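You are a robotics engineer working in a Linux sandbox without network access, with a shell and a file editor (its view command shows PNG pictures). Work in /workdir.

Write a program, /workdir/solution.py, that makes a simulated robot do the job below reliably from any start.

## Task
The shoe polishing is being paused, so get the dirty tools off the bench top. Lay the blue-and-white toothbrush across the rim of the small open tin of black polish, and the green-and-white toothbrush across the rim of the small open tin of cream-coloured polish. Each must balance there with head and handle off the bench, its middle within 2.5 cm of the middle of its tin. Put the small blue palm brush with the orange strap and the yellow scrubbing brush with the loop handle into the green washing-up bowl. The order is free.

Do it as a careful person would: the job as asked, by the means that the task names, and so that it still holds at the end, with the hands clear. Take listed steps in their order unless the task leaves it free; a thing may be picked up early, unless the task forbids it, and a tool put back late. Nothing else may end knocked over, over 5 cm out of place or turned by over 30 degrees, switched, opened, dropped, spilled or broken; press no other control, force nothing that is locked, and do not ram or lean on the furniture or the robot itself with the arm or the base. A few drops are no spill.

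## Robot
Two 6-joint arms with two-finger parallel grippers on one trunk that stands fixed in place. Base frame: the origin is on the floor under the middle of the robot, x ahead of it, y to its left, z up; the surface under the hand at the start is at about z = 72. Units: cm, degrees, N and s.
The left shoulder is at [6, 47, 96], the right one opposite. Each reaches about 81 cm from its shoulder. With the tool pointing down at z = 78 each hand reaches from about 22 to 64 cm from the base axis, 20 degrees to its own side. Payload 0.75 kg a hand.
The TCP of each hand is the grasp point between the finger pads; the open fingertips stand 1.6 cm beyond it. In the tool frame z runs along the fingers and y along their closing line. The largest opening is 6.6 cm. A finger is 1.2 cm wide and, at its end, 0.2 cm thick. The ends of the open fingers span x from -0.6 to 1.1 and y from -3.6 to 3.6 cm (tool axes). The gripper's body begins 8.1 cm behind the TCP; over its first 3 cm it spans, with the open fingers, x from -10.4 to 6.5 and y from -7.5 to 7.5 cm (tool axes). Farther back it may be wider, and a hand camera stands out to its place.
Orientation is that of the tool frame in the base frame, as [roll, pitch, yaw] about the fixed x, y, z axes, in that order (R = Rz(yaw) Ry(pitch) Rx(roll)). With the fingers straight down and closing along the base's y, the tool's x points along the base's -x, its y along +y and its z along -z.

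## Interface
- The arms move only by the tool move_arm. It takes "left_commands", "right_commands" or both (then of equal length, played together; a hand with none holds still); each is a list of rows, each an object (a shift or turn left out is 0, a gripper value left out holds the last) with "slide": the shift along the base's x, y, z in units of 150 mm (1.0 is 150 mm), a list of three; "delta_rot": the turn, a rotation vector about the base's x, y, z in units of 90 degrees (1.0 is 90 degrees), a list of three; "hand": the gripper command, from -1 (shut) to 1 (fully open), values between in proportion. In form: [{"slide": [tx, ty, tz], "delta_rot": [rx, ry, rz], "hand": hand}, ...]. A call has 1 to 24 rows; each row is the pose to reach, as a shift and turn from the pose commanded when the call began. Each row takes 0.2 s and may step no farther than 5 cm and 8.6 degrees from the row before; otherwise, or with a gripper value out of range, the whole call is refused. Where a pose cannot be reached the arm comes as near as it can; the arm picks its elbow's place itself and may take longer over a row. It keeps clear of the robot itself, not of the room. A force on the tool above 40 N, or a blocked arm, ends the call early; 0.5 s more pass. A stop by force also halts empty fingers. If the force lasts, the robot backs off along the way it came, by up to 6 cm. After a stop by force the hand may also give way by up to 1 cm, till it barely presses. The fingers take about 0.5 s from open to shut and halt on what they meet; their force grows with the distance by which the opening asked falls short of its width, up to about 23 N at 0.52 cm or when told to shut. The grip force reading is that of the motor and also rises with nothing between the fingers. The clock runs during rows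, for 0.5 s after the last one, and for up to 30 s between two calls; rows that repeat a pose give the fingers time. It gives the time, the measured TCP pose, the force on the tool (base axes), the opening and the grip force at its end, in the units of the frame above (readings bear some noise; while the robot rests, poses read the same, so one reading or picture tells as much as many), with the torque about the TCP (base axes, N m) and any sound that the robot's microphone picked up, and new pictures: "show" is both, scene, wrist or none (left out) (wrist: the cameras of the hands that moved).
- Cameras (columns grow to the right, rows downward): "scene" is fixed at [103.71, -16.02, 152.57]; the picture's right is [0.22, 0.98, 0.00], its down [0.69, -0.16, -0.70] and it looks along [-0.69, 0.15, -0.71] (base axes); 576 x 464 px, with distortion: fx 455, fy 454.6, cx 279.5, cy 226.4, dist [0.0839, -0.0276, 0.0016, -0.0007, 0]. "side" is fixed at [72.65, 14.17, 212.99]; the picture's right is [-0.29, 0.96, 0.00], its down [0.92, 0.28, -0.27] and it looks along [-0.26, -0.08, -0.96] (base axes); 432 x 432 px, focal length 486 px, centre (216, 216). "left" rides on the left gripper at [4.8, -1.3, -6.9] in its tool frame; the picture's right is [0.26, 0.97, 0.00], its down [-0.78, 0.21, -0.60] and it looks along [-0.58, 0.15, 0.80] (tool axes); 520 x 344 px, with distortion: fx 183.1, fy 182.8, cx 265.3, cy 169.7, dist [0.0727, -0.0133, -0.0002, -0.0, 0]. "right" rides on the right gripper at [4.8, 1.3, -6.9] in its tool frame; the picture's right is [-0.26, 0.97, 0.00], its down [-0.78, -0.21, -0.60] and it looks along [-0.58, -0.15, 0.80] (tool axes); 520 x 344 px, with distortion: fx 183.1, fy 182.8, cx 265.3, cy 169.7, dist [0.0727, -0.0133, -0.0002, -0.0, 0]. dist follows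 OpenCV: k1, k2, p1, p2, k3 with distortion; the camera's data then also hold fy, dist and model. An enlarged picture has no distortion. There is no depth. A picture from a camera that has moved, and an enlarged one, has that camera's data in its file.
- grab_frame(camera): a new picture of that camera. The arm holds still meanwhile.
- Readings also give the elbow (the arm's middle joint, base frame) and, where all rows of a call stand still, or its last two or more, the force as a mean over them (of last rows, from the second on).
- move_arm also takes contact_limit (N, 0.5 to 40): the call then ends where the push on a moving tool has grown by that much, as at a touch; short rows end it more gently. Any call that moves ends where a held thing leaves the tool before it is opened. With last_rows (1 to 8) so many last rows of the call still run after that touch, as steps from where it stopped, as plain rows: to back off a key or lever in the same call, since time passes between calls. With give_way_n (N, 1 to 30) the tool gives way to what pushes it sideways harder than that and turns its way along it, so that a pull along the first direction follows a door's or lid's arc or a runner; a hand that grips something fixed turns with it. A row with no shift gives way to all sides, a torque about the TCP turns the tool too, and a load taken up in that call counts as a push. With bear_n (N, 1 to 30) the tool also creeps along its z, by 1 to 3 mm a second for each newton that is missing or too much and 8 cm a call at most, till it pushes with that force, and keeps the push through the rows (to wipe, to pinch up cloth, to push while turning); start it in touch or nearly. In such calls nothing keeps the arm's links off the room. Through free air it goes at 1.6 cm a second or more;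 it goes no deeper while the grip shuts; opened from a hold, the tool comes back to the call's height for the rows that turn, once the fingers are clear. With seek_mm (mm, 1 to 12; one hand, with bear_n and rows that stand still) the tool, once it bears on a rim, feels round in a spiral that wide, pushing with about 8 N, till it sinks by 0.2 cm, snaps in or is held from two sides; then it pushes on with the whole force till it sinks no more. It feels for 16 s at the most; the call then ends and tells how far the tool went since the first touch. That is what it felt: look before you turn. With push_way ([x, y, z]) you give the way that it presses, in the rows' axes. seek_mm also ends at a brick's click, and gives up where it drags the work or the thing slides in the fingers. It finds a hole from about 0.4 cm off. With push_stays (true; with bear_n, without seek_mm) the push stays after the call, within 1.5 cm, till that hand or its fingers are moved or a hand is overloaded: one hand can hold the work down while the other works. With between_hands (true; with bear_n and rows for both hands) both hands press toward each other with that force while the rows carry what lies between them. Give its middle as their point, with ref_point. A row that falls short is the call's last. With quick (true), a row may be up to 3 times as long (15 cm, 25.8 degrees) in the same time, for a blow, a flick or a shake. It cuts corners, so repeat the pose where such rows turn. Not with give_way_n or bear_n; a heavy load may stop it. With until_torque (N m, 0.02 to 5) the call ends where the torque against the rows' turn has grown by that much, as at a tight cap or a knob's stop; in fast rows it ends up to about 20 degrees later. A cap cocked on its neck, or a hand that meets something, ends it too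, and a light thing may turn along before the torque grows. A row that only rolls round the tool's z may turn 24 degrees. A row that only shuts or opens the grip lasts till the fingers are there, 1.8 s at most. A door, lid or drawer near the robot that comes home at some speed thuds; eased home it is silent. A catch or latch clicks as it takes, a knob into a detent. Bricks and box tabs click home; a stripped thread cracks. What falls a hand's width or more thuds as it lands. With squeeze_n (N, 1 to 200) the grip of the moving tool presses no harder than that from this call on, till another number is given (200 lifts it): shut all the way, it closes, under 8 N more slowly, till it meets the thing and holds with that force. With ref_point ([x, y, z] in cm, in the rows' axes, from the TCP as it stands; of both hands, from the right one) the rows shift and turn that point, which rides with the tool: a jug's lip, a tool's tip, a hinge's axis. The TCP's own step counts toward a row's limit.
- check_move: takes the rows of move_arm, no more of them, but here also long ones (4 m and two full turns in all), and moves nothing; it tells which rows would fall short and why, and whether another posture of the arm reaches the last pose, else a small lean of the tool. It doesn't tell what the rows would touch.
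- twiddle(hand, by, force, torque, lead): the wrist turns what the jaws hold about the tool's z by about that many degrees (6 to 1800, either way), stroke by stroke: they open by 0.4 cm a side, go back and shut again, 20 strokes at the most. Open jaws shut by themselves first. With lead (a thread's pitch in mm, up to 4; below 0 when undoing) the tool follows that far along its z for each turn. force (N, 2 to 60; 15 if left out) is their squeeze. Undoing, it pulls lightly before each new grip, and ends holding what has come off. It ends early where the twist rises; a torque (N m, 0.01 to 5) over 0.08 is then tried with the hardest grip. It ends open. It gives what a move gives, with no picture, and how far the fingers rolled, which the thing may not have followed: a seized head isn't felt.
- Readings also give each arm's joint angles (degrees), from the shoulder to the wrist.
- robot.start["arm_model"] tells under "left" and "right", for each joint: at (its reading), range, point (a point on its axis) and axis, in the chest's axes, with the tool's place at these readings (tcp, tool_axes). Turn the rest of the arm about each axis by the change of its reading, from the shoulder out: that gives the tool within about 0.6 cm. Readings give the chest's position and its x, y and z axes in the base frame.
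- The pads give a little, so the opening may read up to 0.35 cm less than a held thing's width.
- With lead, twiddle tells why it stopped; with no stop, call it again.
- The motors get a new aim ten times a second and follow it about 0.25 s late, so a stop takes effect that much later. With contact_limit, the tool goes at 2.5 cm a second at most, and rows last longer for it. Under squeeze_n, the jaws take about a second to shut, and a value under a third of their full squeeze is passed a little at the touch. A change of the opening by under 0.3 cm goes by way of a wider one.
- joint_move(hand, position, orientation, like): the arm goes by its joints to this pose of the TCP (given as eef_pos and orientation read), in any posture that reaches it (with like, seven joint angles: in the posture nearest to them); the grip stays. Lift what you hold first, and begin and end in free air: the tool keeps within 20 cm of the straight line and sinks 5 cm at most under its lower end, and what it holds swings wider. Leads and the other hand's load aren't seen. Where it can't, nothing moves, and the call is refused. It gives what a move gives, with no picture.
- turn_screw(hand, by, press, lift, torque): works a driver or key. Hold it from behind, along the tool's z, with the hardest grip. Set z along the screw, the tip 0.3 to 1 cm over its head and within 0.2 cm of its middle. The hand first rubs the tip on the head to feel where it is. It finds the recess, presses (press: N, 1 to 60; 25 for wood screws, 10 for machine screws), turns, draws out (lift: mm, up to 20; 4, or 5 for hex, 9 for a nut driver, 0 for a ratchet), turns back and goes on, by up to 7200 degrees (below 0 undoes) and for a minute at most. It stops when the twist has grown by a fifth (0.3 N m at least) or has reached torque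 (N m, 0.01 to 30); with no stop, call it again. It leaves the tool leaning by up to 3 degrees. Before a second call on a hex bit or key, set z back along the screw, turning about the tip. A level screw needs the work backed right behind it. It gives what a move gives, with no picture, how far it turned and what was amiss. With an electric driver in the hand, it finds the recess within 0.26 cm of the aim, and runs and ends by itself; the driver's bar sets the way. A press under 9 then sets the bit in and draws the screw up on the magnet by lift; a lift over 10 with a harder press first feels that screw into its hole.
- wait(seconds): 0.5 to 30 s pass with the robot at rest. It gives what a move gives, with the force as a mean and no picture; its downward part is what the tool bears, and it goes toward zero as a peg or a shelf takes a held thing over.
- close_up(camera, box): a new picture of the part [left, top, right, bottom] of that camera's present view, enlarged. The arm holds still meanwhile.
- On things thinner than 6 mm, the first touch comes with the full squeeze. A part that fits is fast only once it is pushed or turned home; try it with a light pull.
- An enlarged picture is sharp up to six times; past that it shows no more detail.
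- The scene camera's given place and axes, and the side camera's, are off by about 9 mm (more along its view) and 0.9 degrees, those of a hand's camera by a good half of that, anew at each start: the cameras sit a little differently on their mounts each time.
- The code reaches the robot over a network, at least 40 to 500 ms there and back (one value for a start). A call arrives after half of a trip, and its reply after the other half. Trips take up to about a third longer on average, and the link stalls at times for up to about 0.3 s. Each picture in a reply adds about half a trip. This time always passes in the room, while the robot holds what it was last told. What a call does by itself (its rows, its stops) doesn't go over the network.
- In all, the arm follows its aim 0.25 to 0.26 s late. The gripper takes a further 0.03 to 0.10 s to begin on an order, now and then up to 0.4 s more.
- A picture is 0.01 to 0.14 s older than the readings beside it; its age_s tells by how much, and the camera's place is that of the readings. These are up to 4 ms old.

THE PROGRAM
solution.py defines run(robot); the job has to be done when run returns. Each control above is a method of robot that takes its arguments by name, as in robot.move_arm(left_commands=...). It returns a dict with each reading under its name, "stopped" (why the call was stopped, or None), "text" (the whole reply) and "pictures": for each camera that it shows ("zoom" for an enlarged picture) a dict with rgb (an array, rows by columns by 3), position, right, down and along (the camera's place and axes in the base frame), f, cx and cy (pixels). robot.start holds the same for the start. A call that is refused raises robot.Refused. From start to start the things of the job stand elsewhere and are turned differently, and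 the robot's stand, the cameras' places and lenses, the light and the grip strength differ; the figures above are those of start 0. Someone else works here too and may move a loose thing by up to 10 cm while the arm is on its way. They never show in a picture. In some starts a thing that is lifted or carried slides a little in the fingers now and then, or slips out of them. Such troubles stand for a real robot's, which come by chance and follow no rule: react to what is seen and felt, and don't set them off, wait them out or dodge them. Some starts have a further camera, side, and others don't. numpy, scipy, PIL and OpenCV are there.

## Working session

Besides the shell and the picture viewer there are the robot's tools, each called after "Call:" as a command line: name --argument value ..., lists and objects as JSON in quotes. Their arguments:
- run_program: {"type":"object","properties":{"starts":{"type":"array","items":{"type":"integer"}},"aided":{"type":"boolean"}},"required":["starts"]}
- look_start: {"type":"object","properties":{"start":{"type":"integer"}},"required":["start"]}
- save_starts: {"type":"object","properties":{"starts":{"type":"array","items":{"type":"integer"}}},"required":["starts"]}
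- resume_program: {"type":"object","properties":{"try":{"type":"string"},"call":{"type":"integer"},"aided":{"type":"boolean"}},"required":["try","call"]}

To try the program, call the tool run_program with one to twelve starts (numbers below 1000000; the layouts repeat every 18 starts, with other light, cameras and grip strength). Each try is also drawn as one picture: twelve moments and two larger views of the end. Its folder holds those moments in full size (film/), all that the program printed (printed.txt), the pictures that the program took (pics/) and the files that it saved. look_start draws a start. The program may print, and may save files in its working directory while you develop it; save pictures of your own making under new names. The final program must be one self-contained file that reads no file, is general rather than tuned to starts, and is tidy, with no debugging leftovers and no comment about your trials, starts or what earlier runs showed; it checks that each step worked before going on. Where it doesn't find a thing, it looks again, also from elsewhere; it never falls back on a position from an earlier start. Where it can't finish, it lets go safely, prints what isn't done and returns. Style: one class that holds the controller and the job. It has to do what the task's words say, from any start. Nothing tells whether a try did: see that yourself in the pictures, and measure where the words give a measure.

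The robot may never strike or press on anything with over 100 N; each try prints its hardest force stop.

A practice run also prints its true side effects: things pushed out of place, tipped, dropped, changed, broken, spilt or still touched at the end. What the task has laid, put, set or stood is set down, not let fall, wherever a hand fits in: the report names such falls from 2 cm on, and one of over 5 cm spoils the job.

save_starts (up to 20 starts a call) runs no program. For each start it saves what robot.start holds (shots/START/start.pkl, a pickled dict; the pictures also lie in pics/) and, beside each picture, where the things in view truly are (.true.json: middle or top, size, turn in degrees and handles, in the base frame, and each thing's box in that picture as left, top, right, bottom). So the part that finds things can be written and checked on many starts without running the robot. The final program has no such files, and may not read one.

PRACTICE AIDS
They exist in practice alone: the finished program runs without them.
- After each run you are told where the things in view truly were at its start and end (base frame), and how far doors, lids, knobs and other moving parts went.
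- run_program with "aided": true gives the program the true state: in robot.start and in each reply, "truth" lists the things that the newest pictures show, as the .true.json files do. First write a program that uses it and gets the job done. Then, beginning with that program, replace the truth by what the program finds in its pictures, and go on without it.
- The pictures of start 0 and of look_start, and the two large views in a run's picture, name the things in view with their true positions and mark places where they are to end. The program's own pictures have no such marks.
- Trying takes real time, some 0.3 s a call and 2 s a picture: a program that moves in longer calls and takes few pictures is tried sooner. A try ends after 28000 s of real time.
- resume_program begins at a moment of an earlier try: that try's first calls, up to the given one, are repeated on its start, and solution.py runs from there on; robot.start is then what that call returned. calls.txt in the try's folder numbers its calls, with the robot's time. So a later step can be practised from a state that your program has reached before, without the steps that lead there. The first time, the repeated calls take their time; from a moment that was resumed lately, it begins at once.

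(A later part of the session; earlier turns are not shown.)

Call:
run_program --starts '[200,201,202,203,204,205,206,207,208,209,210,211]' --aided false

```text
start 200: the program ran to its end; ended at 247 s after 165 calls; force stops 0; side effects: none; picture: runs/031_start200/film.png
truly, at the start (base frame, cm): toothbrush middle [48.2, 28.6, 72.8], turned -90.0 degrees; tin of black polish middle [58.8, 21.6, 73.0], turned 86.0 degrees; toothbrush middle [51.5, -40.2, 72.8], turned -90.0 degrees; tin of clear polish middle [65.9, -26.3, 73.0], turned 106.0 degrees; blue palm brush middle [31.4, 27.0, 73.4], turned -176.0 degrees; washing up bowl middle [37.5, -6.1, 79.5], turned -92.0 degrees; scrubbing brush middle [34.7, -47.8, 76.2], turned -91.0 degrees
truly, at the end (base frame, cm): toothbrush middle [58.1, 20.7, 74.8], turned -80.0 degrees; tin of black polish middle [58.4, 21.8, 73.0], turned 85.0 degrees; toothbrush middle [66.5, -26.7, 74.8], turned -10.0 degrees; tin of clear polish middle [66.1, -26.4, 73.0], turned 106.0 degrees; blue palm brush middle [39.5, 0.6, 73.8], turned 115.0 degrees; washing up bowl middle [37.5, -6.1, 79.5], turned -92.0 degrees; scrubbing brush middle [37.1, -9.6, 76.6], turned -46.0 degrees; shoe cleaner spray trigger middle [61.0, -53.1, 90.0], turned to -0.0 degrees (shut 0.0, open 20.0); shoe cleaner spray middle [62.0, -56.0, 83.2], turned -70.0 degrees
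truly, parts that move: shoe cleaner spray trigger turns from 0 (shut) to 20 (open) degrees: -0 at the start, -0 to -0 on the way, -0 at the end

start 201: the program ran to its end; ended at 293 s after 198 calls; force stops 0; side effects: none; picture: runs/031_start201/film.png
truly, at the start (base frame, cm): toothbrush middle [41.9, 26.2, 72.8], turned -90.0 degrees; tin of black polish middle [52.9, 28.1, 73.0], turned 63.0 degrees; toothbrush middle [50.9, -38.1, 72.8], turned -90.0 degrees; tin of clear polish middle [68.1, -30.5, 73.0], turned -8.0 degrees; blue palm brush middle [33.0, 22.4, 73.4], turned 64.0 degrees; washing up bowl middle [45.0, -12.6, 79.5], turned 3.0 degrees; scrubbing brush middle [33.2, -44.3, 76.2], turned 100.0 degrees
truly, at the end (base frame, cm): toothbrush middle [52.3, 27.8, 74.8], turned -80.0 degrees; tin of black polish middle [52.7, 28.2, 73.0], turned 63.0 degrees; toothbrush middle [67.9, -31.0, 74.8], turned -122.0 degrees; tin of clear polish middle [68.1, -30.4, 73.0], turned -8.0 degrees; blue palm brush middle [52.5, -11.2, 73.8], turned 60.0 degrees; washing up bowl middle [45.0, -12.6, 79.5], turned 3.0 degrees; scrubbing brush middle [41.2, -13.4, 76.6], turned 136.0 degrees; shoe cleaner spray trigger middle [61.0, -53.1, 90.0], turned to -0.0 degrees (shut 0.0, open 20.0); shoe cleaner spray middle [62.0, -56.0, 83.2], turned -70.0 degrees
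truly, parts that move: shoe cleaner spray trigger turns from 0 (shut) to 20 (open) degrees: -0 at the start, -0 to -0 on the way, -0 at the end

start 202: the program ran to its end; ended at 270 s after 151 calls; force stops 0; side effects: none; picture: runs/031_start202/film.png
truly, at the start (base frame, cm): toothbrush middle [42.8, 43.7, 72.8], turned -90.0 degrees; tin of black polish middle [49.8, 36.8, 73.0], turned 68.0 degrees; toothbrush middle [41.5, -26.6, 72.8], turned -90.0 degrees; tin of clear polish middle [52.8, -22.2, 73.0], turned -173.0 degrees; blue palm brush middle [35.1, 29.3, 73.4], turned 136.0 degrees; washing up bowl middle [41.6, 0.8, 79.5], turned -179.0 degrees; scrubbing brush middle [28.2, -22.6, 76.2], turned 133.0 degrees
truly, at the end (base frame, cm): toothbrush middle [49.8, 36.2, 74.8], turned -100.0 degrees; tin of black polish middle [50.0, 36.8, 73.0], turned 68.0 degrees; toothbrush middle [52.2, -22.5, 74.8], turned -110.0 degrees; tin of clear polish middle [52.9, -22.2, 73.0], turned -173.0 degrees; blue palm brush middle [42.9, 2.2, 73.8], turned 124.0 degrees; washing up bowl middle [41.6, 0.8, 79.5], turned -179.0 degrees; scrubbing brush middle [35.3, 0.2, 76.6], turned 121.0 degrees; shoe cleaner spray trigger middle [56.0, -43.1, 90.0], turned to -0.0 degrees (shut 0.0, open 20.0); shoe cleaner spray middle [57.0, -46.0, 83.2], turned -70.0 degrees; sponge middle [60.0, -35.0, 73.6]
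truly, parts that move: shoe cleaner spray trigger turns from 0 (shut) to 20 (open) degrees: -0 at the start, -0 to -0 on the way, -0 at the end

start 203: the program ran to its end; ended at 257 s after 164 calls; force stops 0; side effects: none; picture: runs/031_start203/film.png
truly, at the start (base frame, cm): toothbrush middle [38.7, 36.4, 72.8], turned -90.0 degrees; tin of black polish middle [53.9, 32.6, 73.0], turned 97.0 degrees; toothbrush middle [47.1, -29.5, 72.8], turned -90.0 degrees; tin of clear polish middle [57.9, -24.6, 73.0], turned -96.0 degrees; blue palm brush middle [31.9, 40.2, 73.4], turned -43.0 degrees; washing up bowl middle [41.9, -0.6, 79.5], turned 84.0 degrees; scrubbing brush middle [31.6, -38.5, 76.2], turned 44.0 degrees
truly, at the end (base frame, cm): toothbrush middle [53.5, 31.9, 74.8], turned -102.0 degrees; tin of black polish middle [53.9, 32.6, 73.0], turned 98.0 degrees; toothbrush middle [57.3, -25.3, 74.8], turned -121.0 degrees; tin of clear polish middle [57.6, -24.8, 73.0], turned -96.0 degrees; blue palm brush middle [39.5, 4.3, 73.8], turned -155.0 degrees; washing up bowl middle [41.9, -0.6, 79.5], turned 84.0 degrees; scrubbing brush middle [41.4, -4.9, 76.6], turned 40.0 degrees; shoe cleaner spray trigger middle [55.9, -48.1, 90.0], turned to -0.0 degrees (shut 0.0, open 20.0); shoe cleaner spray middle [57.0, -51.0, 83.2], turned -70.0 degrees; sponge middle [60.0, -40.0, 73.6]
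truly, parts that move: shoe cleaner spray trigger turns from 0 (shut) to 20 (open) degrees: -0 at the start, -0 to -0 on the way, -0 at the end

start 204: the program ran to its end; ended at 254 s after 171 calls; force stops 0; side effects: none; picture: runs/031_start204/film.png
truly, at the start (base frame, cm): toothbrush middle [40.0, 34.9, 72.8], turned -90.0 degrees; tin of black polish middle [49.7, 24.9, 73.0], turned -149.0 degrees; toothbrush middle [40.7, -40.8, 72.8], turned -90.0 degrees; tin of clear polish middle [65.1, -23.4, 73.0], turned -32.0 degrees; blue palm brush middle [33.7, 32.4, 73.4], turned -55.0 degrees; washing up bowl middle [40.0, 0.0, 79.5], turned -90.0 degrees; scrubbing brush middle [29.2, -28.4, 76.2], turned -151.0 degrees; bamboo lacing stick middle [62.0, 17.5, 72.2], turned 65.0 degrees
truly, at the end (base frame, cm): toothbrush middle [49.0, 24.2, 74.8], turned -91.0 degrees; tin of black polish middle [49.7, 24.9, 73.0], turned -149.0 degrees; toothbrush middle [65.3, -24.0, 74.8], turned -1.0 degrees; tin of clear polish middle [64.4, -23.7, 73.0], turned -33.0 degrees; blue palm brush middle [36.5, 3.0, 73.8], turned -119.0 degrees; washing up bowl middle [40.0, 0.0, 79.5], turned -90.0 degrees; scrubbing brush middle [40.0, -5.6, 76.6], turned -134.0 degrees; shoe cleaner spray trigger middle [56.0, -48.1, 90.0], turned to -0.0 degrees (shut 0.0, open 20.0); shoe cleaner spray middle [57.0, -51.0, 83.2], turned -70.0 degrees; sponge middle [60.0, -40.0, 73.6]
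truly, parts that move: shoe cleaner spray trigger turns from 0 (shut) to 20 (open) degrees: -0 at the start, -0 to -0 on the way, -0 at the end

start 205: the program ran to its end; ended at 244 s after 159 calls; force stops 0; side effects: none; picture: runs/031_start205/film.png
truly, at the start (base frame, cm): toothbrush middle [41.0, 34.7, 72.8], turned -90.0 degrees; tin of black polish middle [49.0, 32.5, 73.0], turned 2.0 degrees; toothbrush middle [46.8, -28.7, 72.8], turned -90.0 degrees; tin of clear polish middle [60.7, -22.6, 73.0], turned 101.0 degrees; blue palm brush middle [27.3, 35.0, 73.4], turned 147.0 degrees; washing up bowl middle [38.0, 2.0, 79.5], turned 15.0 degrees; scrubbing brush middle [30.4, -43.1, 76.2], turned -21.0 degrees
truly, at the end (base frame, cm): toothbrush middle [48.6, 32.3, 74.8], turned -89.0 degrees; tin of black polish middle [49.0, 32.5, 73.0], turned 2.0 degrees; toothbrush middle [59.6, -23.1, 74.8], turned -129.0 degrees; tin of clear polish middle [60.2, -22.9, 73.0], turned 102.0 degrees; blue palm brush middle [45.0, 3.9, 73.8], turned 16.0 degrees; washing up bowl middle [38.0, 2.0, 79.5], turned 15.0 degrees; scrubbing brush middle [33.3, 1.2, 76.6], turned 60.0 degrees; shoe cleaner spray trigger middle [56.0, -48.1, 90.0], turned to -0.0 degrees (shut 0.0, open 20.0); shoe cleaner spray middle [57.0, -51.0, 83.2], turned -70.0 degrees; sponge middle [60.0, -40.0, 73.6]
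truly, parts that move: shoe cleaner spray trigger turns from 0 (shut) to 20 (open) degrees: -0 at the start, -0 to -0 on the way, -0 at the end

start 206: the program ran to its end; ended at 254 s after 142 calls; force stops 0; side effects: none; picture: runs/031_start206/film.png
truly, at the start (base frame, cm): toothbrush middle [36.9, 43.8, 72.8], turned -90.0 degrees; tin of black polish middle [52.6, 36.2, 73.0], turned -59.0 degrees; toothbrush middle [40.7, -37.1, 72.8], turned -90.0 degrees; tin of clear polish middle [49.0, -20.8, 73.0], turned -65.0 degrees; blue palm brush middle [27.9, 35.2, 73.4], turned 151.0 degrees; washing up bowl middle [36.8, 5.5, 79.5], turned -179.0 degrees; scrubbing brush middle [31.6, -36.4, 76.2], turned -91.0 degrees
truly, at the end (base frame, cm): toothbrush middle [52.1, 35.5, 74.8], turned -99.0 degrees; tin of black polish middle [52.7, 36.2, 73.0], turned -59.0 degrees; toothbrush middle [49.5, -21.4, 74.8], turned -40.0 degrees; tin of clear polish middle [49.0, -20.8, 73.0], turned -65.0 degrees; blue palm brush middle [44.3, 5.3, 73.8], turned 1.0 degrees; washing up bowl middle [36.8, 5.5, 79.5], turned -179.0 degrees; scrubbing brush middle [32.0, 4.9, 76.6], turned 46.0 degrees; shoe cleaner spray trigger middle [55.9, -43.1, 90.0], turned to -0.0 degrees (shut 0.0, open 20.0); shoe cleaner spray middle [57.0, -46.0, 83.2], turned -70.0 degrees; sponge middle [60.0, -35.0, 73.6]
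truly, parts that move: shoe cleaner spray trigger turns from 0 (shut) to 20 (open) degrees: -0 at the start, -0 to -0 on the way, -0 at the end

start 207: the program ran to its end; ended at 259 s after 159 calls; force stops 0; side effects: none; picture: runs/031_start207/film.png
truly, at the start (base frame, cm): toothbrush middle [45.1, 39.1, 72.8], turned -90.0 degrees; tin of black polish middle [52.0, 32.4, 73.0], turned 114.0 degrees; toothbrush middle [45.2, -28.7, 72.8], turned -90.0 degrees; tin of clear polish middle [62.4, -22.4, 73.0], turned 163.0 degrees; blue palm brush middle [36.8, 33.3, 73.4], turned 20.0 degrees; washing up bowl middle [38.2, 3.2, 79.5], turned -168.0 degrees; scrubbing brush middle [32.2, -23.1, 76.2], turned 168.0 degrees; bamboo lacing stick middle [62.0, 17.5, 72.2], turned 65.0 degrees
truly, at the end (base frame, cm): toothbrush middle [51.0, 31.7, 74.8], turned -100.0 degrees; tin of black polish middle [51.8, 32.4, 73.0], turned 114.0 degrees; toothbrush middle [62.5, -22.6, 74.8], turned -133.0 degrees; tin of clear polish middle [62.5, -22.2, 73.0], turned 163.0 degrees; blue palm brush middle [44.5, 1.6, 73.8], turned -16.0 degrees; washing up bowl middle [38.2, 3.2, 79.5], turned -168.0 degrees; scrubbing brush middle [33.7, 1.5, 76.6], turned -124.0 degrees; shoe cleaner spray trigger middle [55.9, -48.1, 90.0], turned to -0.0 degrees (shut 0.0, open 20.0); shoe cleaner spray middle [57.0, -51.0, 83.2], turned -70.0 degrees; sponge middle [60.0, -40.0, 73.6]
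truly, parts that move: shoe cleaner spray trigger turns from 0 (shut) to 20 (open) degrees: -0 at the start, -0 to -0 on the way, -0 at the end

start 208: the program ran to its end; ended at 277 s after 157 calls; force stops 0; side effects: none; picture: runs/031_start208/film.png
truly, at the start (base frame, cm): toothbrush middle [38.8, 35.0, 72.8], turned -90.0 degrees; tin of black polish middle [52.1, 21.1, 73.0], turned -49.0 degrees; toothbrush middle [50.7, -40.7, 72.8], turned -90.0 degrees; tin of clear polish middle [61.6, -22.5, 73.0], turned 26.0 degrees; blue palm brush middle [29.0, 31.4, 73.4], turned 171.0 degrees; washing up bowl middle [38.4, -0.1, 79.5], turned 178.0 degrees; scrubbing brush middle [44.0, -34.7, 76.2], turned -99.0 degrees
truly, at the end (base frame, cm): toothbrush middle [51.4, 20.7, 74.8], turned -99.0 degrees; tin of black polish middle [52.0, 21.2, 73.0], turned -51.0 degrees; toothbrush middle [62.3, -22.9, 74.8], turned -8.0 degrees; tin of clear polish middle [61.8, -22.5, 73.0], turned 26.0 degrees; blue palm brush middle [41.4, 2.0, 73.8], turned 117.0 degrees; washing up bowl middle [38.4, -0.1, 79.5], turned 178.0 degrees; scrubbing brush middle [33.8, 0.3, 76.6], turned -61.0 degrees; shoe cleaner spray trigger middle [55.9, -53.1, 90.0], turned to -0.0 degrees (shut 0.0, open 20.0); shoe cleaner spray middle [57.0, -56.0, 83.2], turned -70.0 degrees; sponge middle [60.0, -45.0, 73.6]
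truly, parts that move: shoe cleaner spray trigger turns from 0 (shut) to 20 (open) degrees: -0 at the start, -0 to -0 on the way, -0 at the end

start 209: the program ran to its end; ended at 251 s after 150 calls; force stops 0; side effects: none; picture: runs/031_start209/film.png
truly, at the start (base frame, cm): toothbrush middle [44.3, 29.3, 72.8], turned -90.0 degrees; tin of black polish middle [57.4, 34.7, 73.0], turned -51.0 degrees; toothbrush middle [43.4, -39.3, 72.8], turned -90.0 degrees; tin of clear polish middle [57.4, -35.0, 73.0], turned 178.0 degrees; blue palm brush middle [31.0, 31.7, 73.4], turned -50.0 degrees; washing up bowl middle [45.6, -4.1, 79.5], turned 96.0 degrees; scrubbing brush middle [31.4, -47.7, 76.2], turned -96.0 degrees
truly, at the end (base frame, cm): toothbrush middle [56.8, 34.2, 74.8], turned -80.0 degrees; tin of black polish middle [57.5, 34.7, 73.0], turned -51.0 degrees; toothbrush middle [56.6, -35.8, 74.8], turned -110.0 degrees; tin of clear polish middle [57.4, -35.0, 73.0], turned 179.0 degrees; blue palm brush middle [47.7, -1.3, 73.8], turned 112.0 degrees; washing up bowl middle [45.6, -4.1, 79.5], turned 96.0 degrees; scrubbing brush middle [45.5, -9.9, 76.6], turned -24.0 degrees; shoe cleaner spray trigger middle [60.9, -53.1, 90.0], turned to -0.0 degrees (shut 0.0, open 20.0); shoe cleaner spray middle [62.0, -56.0, 83.2], turned -70.0 degrees
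truly, parts that move: shoe cleaner spray trigger turns from 0 (shut) to 20 (open) degrees: -0 at the start, -0 to -0 on the way, -0 at the end

start 210: the program ran to its end; ended at 302 s after 178 calls; force stops 0; side effects: none; picture: runs/031_start210/film.png
truly, at the start (base frame, cm): toothbrush middle [40.7, 38.9, 72.8], turned -90.0 degrees; tin of black polish middle [49.0, 31.2, 73.0], turned -99.0 degrees; toothbrush middle [45.2, -25.1, 72.8], turned -90.0 degrees; tin of clear polish middle [58.4, -14.8, 73.0], turned -6.0 degrees; blue palm brush middle [30.3, 36.8, 73.4], turned 59.0 degrees; washing up bowl middle [36.7, 3.9, 79.5], turned 95.0 degrees; scrubbing brush middle [28.8, -38.2, 76.2], turned 179.0 degrees; bamboo lacing stick middle [57.0, 22.5, 72.2], turned 65.0 degrees; shoe cleaner spray trigger middle [50.9, -43.1, 90.0], turned to -0.0 degrees (shut 0.0, open 20.0)
truly, at the end (base frame, cm): toothbrush middle [47.6, 30.8, 74.8], turned -100.0 degrees; tin of black polish middle [48.7, 31.3, 73.0], turned -98.0 degrees; toothbrush middle [57.8, -15.3, 74.8], turned -109.0 degrees; tin of clear polish middle [58.3, -14.8, 73.0], turned -6.0 degrees; blue palm brush middle [36.0, 10.9, 73.8], turned 92.0 degrees; washing up bowl middle [36.7, 3.9, 79.5], turned 95.0 degrees; scrubbing brush middle [37.1, -1.2, 76.6], turned -131.0 degrees; shoe cleaner spray trigger middle [50.9, -43.1, 90.0], turned to -0.0 degrees (shut 0.0, open 20.0); shoe cleaner spray middle [52.0, -46.0, 83.2], turned -70.0 degrees; sponge middle [55.0, -35.0, 73.6]
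truly, parts that move: shoe cleaner spray trigger turns from 0 (shut) to 20 (open) degrees: -0 at the start, -0 to -0 on the way, -0 at the end

start 211: the program ran to its end; ended at 254 s after 163 calls; force stops 0; side effects: none; picture: runs/031_start211/film.png
truly, at the start (base frame, cm): toothbrush middle [46.6, 43.5, 72.8], turned -90.0 degrees; tin of black polish middle [56.8, 36.9, 73.0], turned -128.0 degrees; toothbrush middle [45.7, -28.7, 72.8], turned -90.0 degrees; tin of clear polish middle [60.9, -22.1, 73.0], turned 171.0 degrees; blue palm brush middle [31.1, 29.6, 73.4], turned 81.0 degrees; washing up bowl middle [43.1, 3.2, 79.5], turned -15.0 degrees; scrubbing brush middle [33.6, -33.8, 76.2], turned 137.0 degrees
truly, at the end (base frame, cm): toothbrush middle [56.1, 36.4, 74.8], turned -100.0 degrees; tin of black polish middle [56.6, 36.9, 73.0], turned -127.0 degrees; toothbrush middle [59.9, -22.3, 74.8], turned -129.0 degrees; tin of clear polish middle [60.8, -22.2, 73.0], turned 172.0 degrees; blue palm brush middle [45.2, 0.4, 73.8], turned 107.0 degrees; washing up bowl middle [43.1, 3.2, 79.5], turned -15.0 degrees; scrubbing brush middle [37.1, 4.0, 76.6], turned 74.0 degrees; shoe cleaner spray trigger middle [61.0, -43.1, 90.0], turned to -0.0 degrees (shut 0.0, open 20.0); shoe cleaner spray middle [62.0, -46.0, 83.2], turned -70.0 degrees
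truly, parts that move: shoe cleaner spray trigger turns from 0 (shut) to 20 (open) degrees: -0 at the start, -0 to -0 on the way, -0 at the end
```

```bash
cd /workdir && ls runs/031_start200; for d in runs/031_start2*; do echo $d $(wc -c < $d/printed.txt); cat $d/printed.txt; done; head -12 runs/031_start200/calls.txt | cut -c1-250; grep -il -E 'left the|leaves|slip|thud' runs/031_start2*/calls.txt
```

```text
calls.txt
film
film.png
pics
printed.txt
solution.py
runs/031_start200 0
runs/031_start201 0
runs/031_start202 0
runs/031_start203 0
runs/031_start204 0
runs/031_start205 0
runs/031_start206 0
runs/031_start207 0
runs/031_start208 0
runs/031_start209 0
runs/031_start210 0
runs/031_start211 0
1 11.1 s move_arm
2 11.2 s grab_frame
3 15.1 s move_arm
4 15.2 s grab_frame
5 15.9 s grab_frame
6 16.1 s close_up
7 16.3 s close_up
8 16.4 s grab_frame
9 16.6 s close_up
10 16.8 s close_up
11 20.7 s move_arm
12 23.8 s move_arm
```

View /workdir/runs/031_start210/film.png

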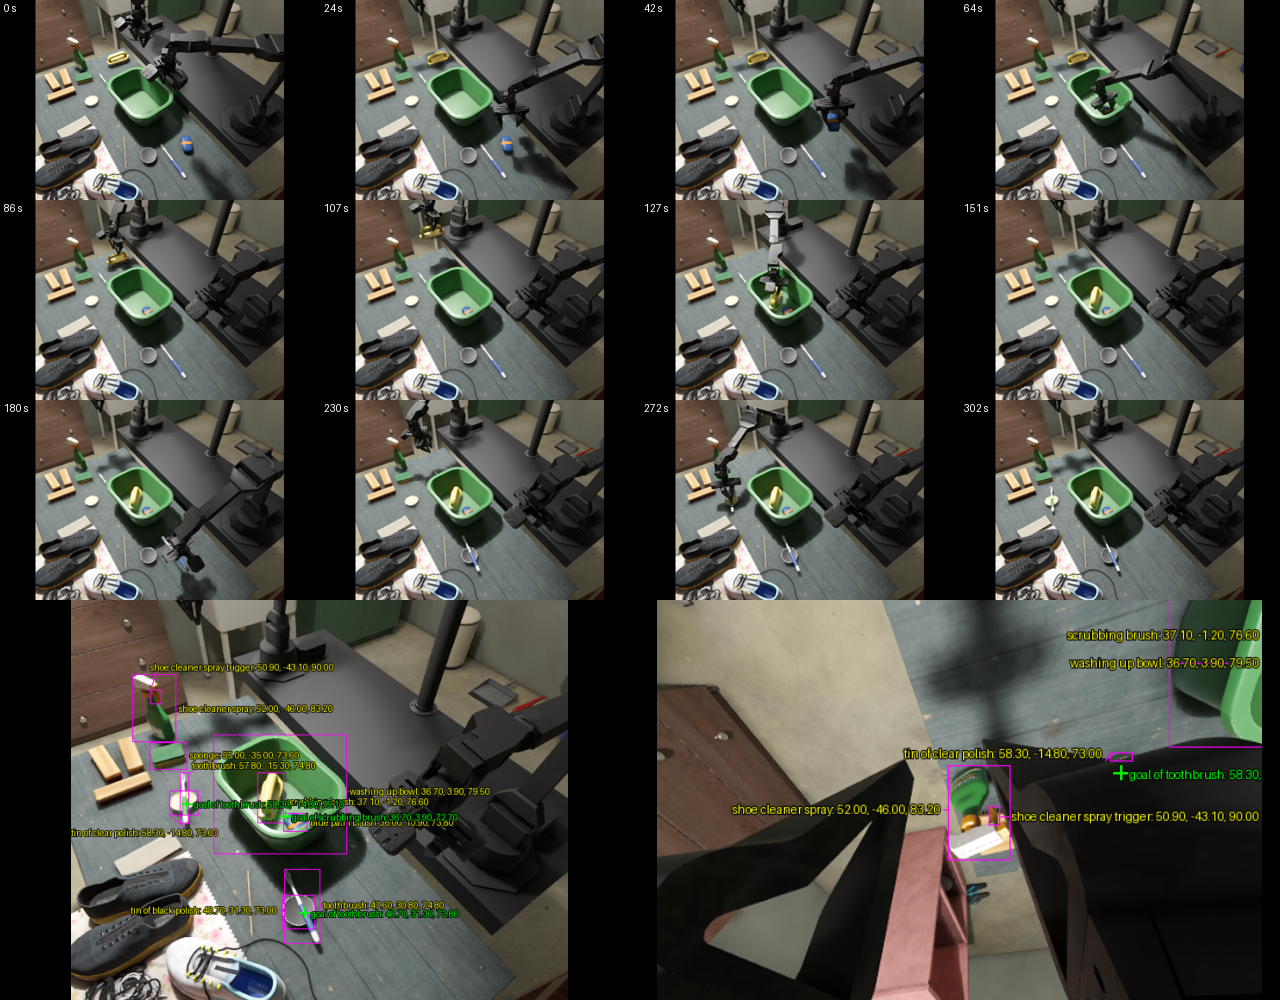

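Call:
run_program --starts '[212,213,214,215,216,217,218,219,220,221,222,223]' --aided false

```text
start 212: the program ran to its end; ended at 245 s after 161 calls; force stops 0; side effects: none; picture: runs/032_start212/film.png
truly, at the start (base frame, cm): toothbrush middle [46.7, 35.2, 72.8], turned -90.0 degrees; tin of black polish middle [54.5, 40.7, 73.0], turned 146.0 degrees; toothbrush middle [51.3, -30.9, 72.8], turned -90.0 degrees; tin of clear polish middle [65.8, -20.4, 73.0], turned -128.0 degrees; blue palm brush middle [34.4, 24.4, 73.4], turned 102.0 degrees; washing up bowl middle [39.7, -1.0, 79.5], turned -178.0 degrees; scrubbing brush middle [38.8, -32.0, 76.2], turned -50.0 degrees
truly, at the end (base frame, cm): toothbrush middle [54.4, 40.3, 74.8], turned -80.0 degrees; tin of black polish middle [54.5, 40.7, 73.0], turned 145.0 degrees; toothbrush middle [67.0, -21.1, 74.8], turned 9.0 degrees; tin of clear polish middle [65.8, -20.3, 73.0], turned -127.0 degrees; blue palm brush middle [42.7, -6.0, 73.8], turned 144.0 degrees; washing up bowl middle [39.3, -1.7, 79.5], turned -176.0 degrees; scrubbing brush middle [34.9, -3.1, 76.6], turned 62.0 degrees; shoe cleaner spray trigger middle [60.9, -48.1, 90.0], turned to -0.0 degrees (shut 0.0, open 20.0); shoe cleaner spray middle [62.0, -51.0, 83.2], turned -70.0 degrees
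truly, parts that move: shoe cleaner spray trigger turns from 0 (shut) to 20 (open) degrees: -0 at the start, -0 to -0 on the way, -0 at the end

start 213: the program ran to its end; ended at 231 s after 150 calls; force stops 0; side effects: none; picture: runs/032_start213/film.png
truly, at the start (base frame, cm): toothbrush middle [46.2, 42.6, 72.8], turned -90.0 degrees; tin of black polish middle [53.9, 34.8, 73.0], turned -11.0 degrees; toothbrush middle [45.4, -43.3, 72.8], turned -90.0 degrees; tin of clear polish middle [57.8, -25.5, 73.0], turned 95.0 degrees; blue palm brush middle [38.1, 37.6, 73.4], turned -153.0 degrees; washing up bowl middle [34.5, 3.2, 79.5], turned 96.0 degrees; scrubbing brush middle [29.9, -32.5, 76.2], turned 129.0 degrees
truly, at the end (base frame, cm): toothbrush middle [53.4, 34.3, 74.8], turned -100.0 degrees; tin of black polish middle [54.0, 34.8, 73.0], turned -12.0 degrees; toothbrush middle [57.7, -26.6, 74.8], turned -40.0 degrees; tin of clear polish middle [57.3, -25.8, 73.0], turned 95.0 degrees; blue palm brush middle [33.1, 7.1, 73.8], turned -142.0 degrees; washing up bowl middle [34.9, 2.7, 79.5], turned 95.0 degrees; scrubbing brush middle [34.2, -1.9, 76.6], turned -132.0 degrees; shoe cleaner spray trigger middle [56.0, -48.1, 90.0], turned to -0.0 degrees (shut 0.0, open 20.0); shoe cleaner spray middle [57.0, -51.0, 83.2], turned -70.0 degrees; sponge middle [60.0, -40.0, 73.6]
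truly, parts that move: shoe cleaner spray trigger turns from 0 (shut) to 20 (open) degrees: -0 at the start, -0 to -0 on the way, -0 at the end

start 214: the program ran to its end; ended at 373 s after 206 calls; force stops 0; side effects: none; picture: runs/032_start214/film.png
truly, at the start (base frame, cm): toothbrush middle [38.2, 37.9, 72.8], turned -90.0 degrees; tin of black polish middle [52.3, 29.6, 73.0], turned 2.0 degrees; toothbrush middle [41.8, -44.4, 72.8], turned -90.0 degrees; tin of clear polish middle [52.8, -29.5, 73.0], turned 129.0 degrees; blue palm brush middle [27.5, 24.6, 73.4], turned 10.0 degrees; washing up bowl middle [35.0, 0.8, 79.5], turned -94.0 degrees; scrubbing brush middle [32.2, -24.0, 76.2], turned -160.0 degrees
truly, at the end (base frame, cm): toothbrush middle [51.3, 29.3, 74.8], turned -100.0 degrees; tin of black polish middle [51.9, 29.8, 73.0], turned 2.0 degrees; toothbrush middle [52.4, -29.7, 74.8], turned -110.0 degrees; tin of clear polish middle [52.9, -29.5, 73.0], turned 129.0 degrees; blue palm brush middle [35.9, 7.2, 73.8], turned 26.0 degrees; washing up bowl middle [35.0, 0.6, 79.5], turned -95.0 degrees; scrubbing brush middle [35.2, -2.4, 76.6], turned -139.0 degrees; shoe cleaner spray trigger middle [56.0, -48.1, 90.0], turned to -0.0 degrees (shut 0.0, open 20.0); shoe cleaner spray middle [57.0, -51.0, 83.2], turned -70.0 degrees; sponge middle [60.0, -40.0, 73.6]
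truly, parts that move: shoe cleaner spray trigger turns from 0 (shut) to 20 (open) degrees: -0 at the start, -0 to -0 on the way, -0 at the end

start 215: the program ran to its end; ended at 239 s after 152 calls; force stops 0; side effects: none; picture: runs/032_start215/film.png
truly, at the start (base frame, cm): toothbrush middle [36.3, 36.2, 72.8], turned -90.0 degrees; tin of black polish middle [52.7, 44.6, 73.0], turned -166.0 degrees; toothbrush middle [45.5, -35.9, 72.8], turned -90.0 degrees; tin of clear polish middle [60.6, -17.3, 73.0], turned 156.0 degrees; blue palm brush middle [30.4, 27.8, 73.4], turned 103.0 degrees; washing up bowl middle [37.0, 5.8, 79.5], turned 174.0 degrees; scrubbing brush middle [30.7, -32.3, 76.2], turned 46.0 degrees
truly, at the end (base frame, cm): toothbrush middle [52.4, 44.1, 74.8], turned -71.0 degrees; tin of black polish middle [52.6, 44.6, 73.0], turned -166.0 degrees; toothbrush middle [61.1, -17.8, 74.8], turned -9.0 degrees; tin of clear polish middle [60.4, -17.4, 73.0], turned 156.0 degrees; blue palm brush middle [29.6, 10.1, 73.8], turned -34.0 degrees; washing up bowl middle [37.3, 6.2, 79.5], turned 176.0 degrees; scrubbing brush middle [41.6, 7.4, 76.6], turned -156.0 degrees; shoe cleaner spray trigger middle [55.9, -43.1, 90.0], turned to -0.0 degrees (shut 0.0, open 20.0); shoe cleaner spray middle [57.0, -46.0, 83.2], turned -70.0 degrees; sponge middle [60.0, -35.0, 73.6]
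truly, parts that move: shoe cleaner spray trigger turns from 0 (shut) to 20 (open) degrees: -0 at the start, -0 to -0 on the way, -0 at the end

start 216: the program ran to its end; ended at 282 s after 170 calls; force stops 0; side effects: none; picture: runs/032_start216/film.png
truly, at the start (base frame, cm): toothbrush middle [41.6, 25.9, 72.8], turned -90.0 degrees; tin of black polish middle [48.0, 38.3, 73.0], turned 102.0 degrees; toothbrush middle [42.9, -40.1, 72.8], turned -90.0 degrees; tin of clear polish middle [54.3, -29.2, 73.0], turned -44.0 degrees; blue palm brush middle [34.0, 40.1, 73.4], turned -28.0 degrees; washing up bowl middle [38.8, -3.0, 79.5], turned 175.0 degrees; scrubbing brush middle [32.7, -33.6, 76.2], turned -47.0 degrees
truly, at the end (base frame, cm): toothbrush middle [47.9, 38.0, 74.8], turned -70.0 degrees; tin of black polish middle [48.0, 38.3, 73.0], turned 102.0 degrees; toothbrush middle [53.0, -29.7, 74.8], turned -131.0 degrees; tin of clear polish middle [54.0, -29.4, 73.0], turned -43.0 degrees; blue palm brush middle [34.5, -0.3, 73.8], turned -124.0 degrees; washing up bowl middle [38.8, -3.0, 79.5], turned 175.0 degrees; scrubbing brush middle [41.3, -3.3, 76.6], turned 54.0 degrees; shoe cleaner spray trigger middle [56.0, -48.1, 90.0], turned to -0.0 degrees (shut 0.0, open 20.0); shoe cleaner spray middle [57.0, -51.0, 83.2], turned -70.0 degrees; sponge middle [60.0, -40.0, 73.6]
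truly, parts that move: shoe cleaner spray trigger turns from 0 (shut) to 20 (open) degrees: -0 at the start, -0 to -0 on the way, -0 at the end

start 217: the program ran to its end; ended at 280 s after 150 calls; force stops 0; side effects: none; picture: runs/032_start217/film.png
truly, at the start (base frame, cm): toothbrush middle [42.2, 37.9, 72.8], turned -90.0 degrees; tin of black polish middle [50.3, 39.6, 73.0], turned 113.0 degrees; toothbrush middle [37.5, -31.5, 72.8], turned -90.0 degrees; tin of clear polish middle [50.1, -22.8, 73.0], turned 165.0 degrees; blue palm brush middle [30.2, 32.8, 73.4], turned 24.0 degrees; washing up bowl middle [40.0, 0.0, 79.5], turned -90.0 degrees; scrubbing brush middle [29.0, -38.4, 76.2], turned -72.0 degrees
truly, at the end (base frame, cm): toothbrush middle [50.1, 39.2, 74.8], turned -81.0 degrees; tin of black polish middle [50.2, 39.6, 73.0], turned 113.0 degrees; toothbrush middle [49.4, -23.2, 74.8], turned -101.0 degrees; tin of clear polish middle [49.9, -22.8, 73.0], turned 167.0 degrees; blue palm brush middle [38.2, 4.0, 73.8], turned 31.0 degrees; washing up bowl middle [40.0, 0.0, 79.5], turned -90.0 degrees; scrubbing brush middle [39.7, -4.9, 76.6], turned 44.0 degrees; shoe cleaner spray trigger middle [55.9, -48.1, 90.0], turned to -0.0 degrees (shut 0.0, open 20.0); shoe cleaner spray middle [57.0, -51.0, 83.2], turned -70.0 degrees; sponge middle [60.0, -40.0, 73.6]
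truly, parts that move: shoe cleaner spray trigger turns from 0 (shut) to 20 (open) degrees: -0 at the start, -0 to -0 on the way, -0 at the end

start 218: the program ran to its end; ended at 286 s after 167 calls; force stops 0; side effects: none; picture: runs/032_start218/film.png
truly, at the start (base frame, cm): toothbrush middle [48.2, 28.6, 72.8], turned -90.0 degrees; tin of black polish middle [58.8, 21.6, 73.0], turned 86.0 degrees; toothbrush middle [51.5, -40.2, 72.8], turned -90.0 degrees; tin of clear polish middle [65.9, -26.3, 73.0], turned 106.0 degrees; blue palm brush middle [31.4, 27.0, 73.4], turned -176.0 degrees; washing up bowl middle [37.5, -6.1, 79.5], turned -92.0 degrees; scrubbing brush middle [34.7, -47.8, 76.2], turned -91.0 degrees
truly, at the end (base frame, cm): toothbrush middle [58.3, 21.0, 74.8], turned -71.0 degrees; tin of black polish middle [58.8, 21.6, 73.0], turned 86.0 degrees; toothbrush middle [66.4, -26.5, 74.8], turned -10.0 degrees; tin of clear polish middle [65.9, -26.3, 73.0], turned 106.0 degrees; blue palm brush middle [37.9, -1.0, 73.8], turned 135.0 degrees; washing up bowl middle [37.5, -6.1, 79.5], turned -92.0 degrees; scrubbing brush middle [37.8, -10.8, 76.6], turned -42.0 degrees; shoe cleaner spray trigger middle [60.9, -53.1, 90.0], turned to -0.0 degrees (shut 0.0, open 20.0); shoe cleaner spray middle [62.0, -56.0, 83.2], turned -70.0 degrees
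truly, parts that move: shoe cleaner spray trigger turns from 0 (shut) to 20 (open) degrees: -0 at the start, -0 to -0 on the way, -0 at the end

start 219: the program ran to its end; ended at 350 s after 200 calls; force stops 0; side effects: none; picture: runs/032_start219/film.png
truly, at the start (base frame, cm): toothbrush middle [41.9, 26.2, 72.8], turned -90.0 degrees; tin of black polish middle [52.9, 28.1, 73.0], turned 63.0 degrees; toothbrush middle [50.9, -38.1, 72.8], turned -90.0 degrees; tin of clear polish middle [68.1, -30.5, 73.0], turned -8.0 degrees; blue palm brush middle [33.0, 22.4, 73.4], turned 64.0 degrees; washing up bowl middle [45.0, -12.6, 79.5], turned 3.0 degrees; scrubbing brush middle [33.2, -44.3, 76.2], turned 100.0 degrees; shoe cleaner spray trigger middle [61.0, -53.1, 90.0], turned to -0.0 degrees (shut 0.0, open 20.0)
truly, at the end (base frame, cm): toothbrush middle [52.4, 27.9, 74.8], turned -80.0 degrees; tin of black polish middle [52.6, 28.3, 73.0], turned 63.0 degrees; toothbrush middle [67.9, -31.0, 74.8], turned -149.0 degrees; tin of clear polish middle [68.3, -30.4, 73.0], turned -8.0 degrees; blue palm brush middle [53.0, -11.4, 73.8], turned 62.0 degrees; washing up bowl middle [45.0, -12.6, 79.5], turned 3.0 degrees; scrubbing brush middle [40.0, -13.5, 76.6], turned 137.0 degrees; shoe cleaner spray trigger middle [61.0, -53.1, 90.0], turned to -0.0 degrees (shut 0.0, open 20.0); shoe cleaner spray middle [62.0, -56.0, 83.2], turned -70.0 degrees
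truly, parts that move: shoe cleaner spray trigger turns from 0 (shut) to 20 (open) degrees: -0 at the start, -0 to -0 on the way, -0 at the end

start 220: the program ran to its end; ended at 229 s after 152 calls; force stops 0; side effects: none; picture: runs/032_start220/film.png
truly, at the start (base frame, cm): toothbrush middle [42.8, 43.7, 72.8], turned -90.0 degrees; tin of black polish middle [49.8, 36.8, 73.0], turned 68.0 degrees; toothbrush middle [41.5, -26.6, 72.8], turned -90.0 degrees; tin of clear polish middle [52.8, -22.2, 73.0], turned -174.0 degrees; blue palm brush middle [35.1, 29.3, 73.4], turned 136.0 degrees; washing up bowl middle [41.6, 0.8, 79.5], turned -179.0 degrees; scrubbing brush middle [28.2, -22.7, 76.2], turned 133.0 degrees; bamboo lacing stick middle [62.0, 22.5, 72.2], turned 65.0 degrees
truly, at the end (base frame, cm): toothbrush middle [49.2, 36.3, 74.8], turned -100.0 degrees; tin of black polish middle [49.8, 36.8, 73.0], turned 68.0 degrees; toothbrush middle [52.3, -22.4, 74.8], turned -110.0 degrees; tin of clear polish middle [52.8, -22.2, 73.0], turned -173.0 degrees; blue palm brush middle [44.0, 3.1, 73.8], turned 122.0 degrees; washing up bowl middle [41.6, 0.8, 79.5], turned -179.0 degrees; scrubbing brush middle [36.2, -0.2, 76.6], turned 120.0 degrees; shoe cleaner spray trigger middle [55.9, -43.1, 90.0], turned to -0.0 degrees (shut 0.0, open 20.0); shoe cleaner spray middle [57.0, -46.0, 83.2], turned -70.0 degrees; sponge middle [60.0, -35.0, 73.6]
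truly, parts that move: shoe cleaner spray trigger turns from 0 (shut) to 20 (open) degrees: -0 at the start, -0 to -0 on the way, -0 at the end

start 221: the program ran to its end; ended at 277 s after 158 calls; force stops 0; side effects: none; picture: runs/032_start221/film.png
truly, at the start (base frame, cm): toothbrush middle [38.7, 36.4, 72.8], turned -90.0 degrees; tin of black polish middle [53.9, 32.6, 73.0], turned 97.0 degrees; toothbrush middle [47.1, -29.5, 72.8], turned -90.0 degrees; tin of clear polish middle [57.9, -24.6, 73.0], turned -96.0 degrees; blue palm brush middle [31.9, 40.2, 73.4], turned -43.0 degrees; washing up bowl middle [41.9, -0.6, 79.5], turned 84.0 degrees; scrubbing brush middle [31.7, -38.5, 76.2], turned 44.0 degrees; bamboo lacing stick middle [62.0, 17.5, 72.2], turned 65.0 degrees
truly, at the end (base frame, cm): toothbrush middle [53.1, 32.3, 74.8], turned -91.0 degrees; tin of black polish middle [53.6, 32.7, 73.0], turned 97.0 degrees; toothbrush middle [57.8, -24.9, 74.8], turned -111.0 degrees; tin of clear polish middle [57.9, -24.6, 73.0], turned -96.0 degrees; blue palm brush middle [39.5, 3.9, 73.8], turned -157.0 degrees; washing up bowl middle [42.2, -1.2, 79.5], turned 84.0 degrees; scrubbing brush middle [41.1, -5.2, 76.6], turned 39.0 degrees; shoe cleaner spray trigger middle [56.0, -48.1, 90.0], turned to -0.0 degrees (shut 0.0, open 20.0); shoe cleaner spray middle [57.0, -51.0, 83.2], turned -70.0 degrees; sponge middle [60.0, -40.0, 73.6]
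truly, parts that move: shoe cleaner spray trigger turns from 0 (shut) to 20 (open) degrees: -0 at the start, -0 to -0 on the way, -0 at the end

start 222: the program ran to its end; ended at 262 s after 155 calls; force stops 0; side effects: none; picture: runs/032_start222/film.png
truly, at the start (base frame, cm): toothbrush middle [40.0, 34.9, 72.8], turned -90.0 degrees; tin of black polish middle [49.7, 24.9, 73.0], turned -149.0 degrees; toothbrush middle [40.7, -40.8, 72.8], turned -90.0 degrees; tin of clear polish middle [65.1, -23.4, 73.0], turned -32.0 degrees; blue palm brush middle [33.7, 32.4, 73.4], turned -55.0 degrees; washing up bowl middle [40.0, 0.0, 79.5], turned -90.0 degrees; scrubbing brush middle [29.2, -28.4, 76.2], turned -151.0 degrees
truly, at the end (base frame, cm): toothbrush middle [49.1, 24.3, 74.8], turned -91.0 degrees; tin of black polish middle [49.5, 25.0, 73.0], turned -149.0 degrees; toothbrush middle [65.5, -23.6, 74.8], turned 1.0 degrees; tin of clear polish middle [65.1, -23.4, 73.0], turned -32.0 degrees; blue palm brush middle [39.8, 6.1, 73.8], turned -61.0 degrees; washing up bowl middle [40.0, 0.0, 79.5], turned -90.0 degrees; scrubbing brush middle [40.5, -5.0, 76.6], turned -150.0 degrees; shoe cleaner spray trigger middle [55.9, -48.1, 90.0], turned to -0.0 degrees (shut 0.0, open 20.0); shoe cleaner spray middle [57.0, -51.0, 83.2], turned -70.0 degrees; sponge middle [60.0, -40.0, 73.6]
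truly, parts that move: shoe cleaner spray trigger turns from 0 (shut) to 20 (open) degrees: -0 at the start, -0 to -0 on the way, -0 at the end

start 223: the program ran to its end; ended at 267 s after 156 calls; force stops 0; side effects: none; picture: runs/032_start223/film.png
truly, at the start (base frame, cm): toothbrush middle [41.0, 34.7, 72.8], turned -90.0 degrees; tin of black polish middle [49.0, 32.5, 73.0], turned 2.0 degrees; toothbrush middle [46.8, -28.7, 72.8], turned -90.0 degrees; tin of clear polish middle [60.7, -22.6, 73.0], turned 101.0 degrees; blue palm brush middle [27.3, 35.0, 73.4], turned 147.0 degrees; washing up bowl middle [38.0, 2.0, 79.5], turned 15.0 degrees; scrubbing brush middle [30.4, -43.1, 76.2], turned -22.0 degrees
truly, at the end (base frame, cm): toothbrush middle [48.8, 32.2, 74.8], turned -90.0 degrees; tin of black polish middle [49.0, 32.5, 73.0], turned 2.0 degrees; toothbrush middle [59.6, -22.7, 74.8], turned -130.0 degrees; tin of clear polish middle [60.4, -22.8, 73.0], turned 101.0 degrees; blue palm brush middle [44.6, 1.3, 73.8], turned -16.0 degrees; washing up bowl middle [38.0, 2.0, 79.5], turned 15.0 degrees; scrubbing brush middle [33.3, 0.9, 76.6], turned 60.0 degrees; shoe cleaner spray trigger middle [55.9, -48.1, 90.0], turned to -0.0 degrees (shut 0.0, open 20.0); shoe cleaner spray middle [57.0, -51.0, 83.2], turned -70.0 degrees; sponge middle [60.0, -40.0, 73.6]
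truly, parts that move: shoe cleaner spray trigger turns from 0 (shut) to 20 (open) degrees: -0 at the start, -0 to -0 on the way, -0 at the end
```

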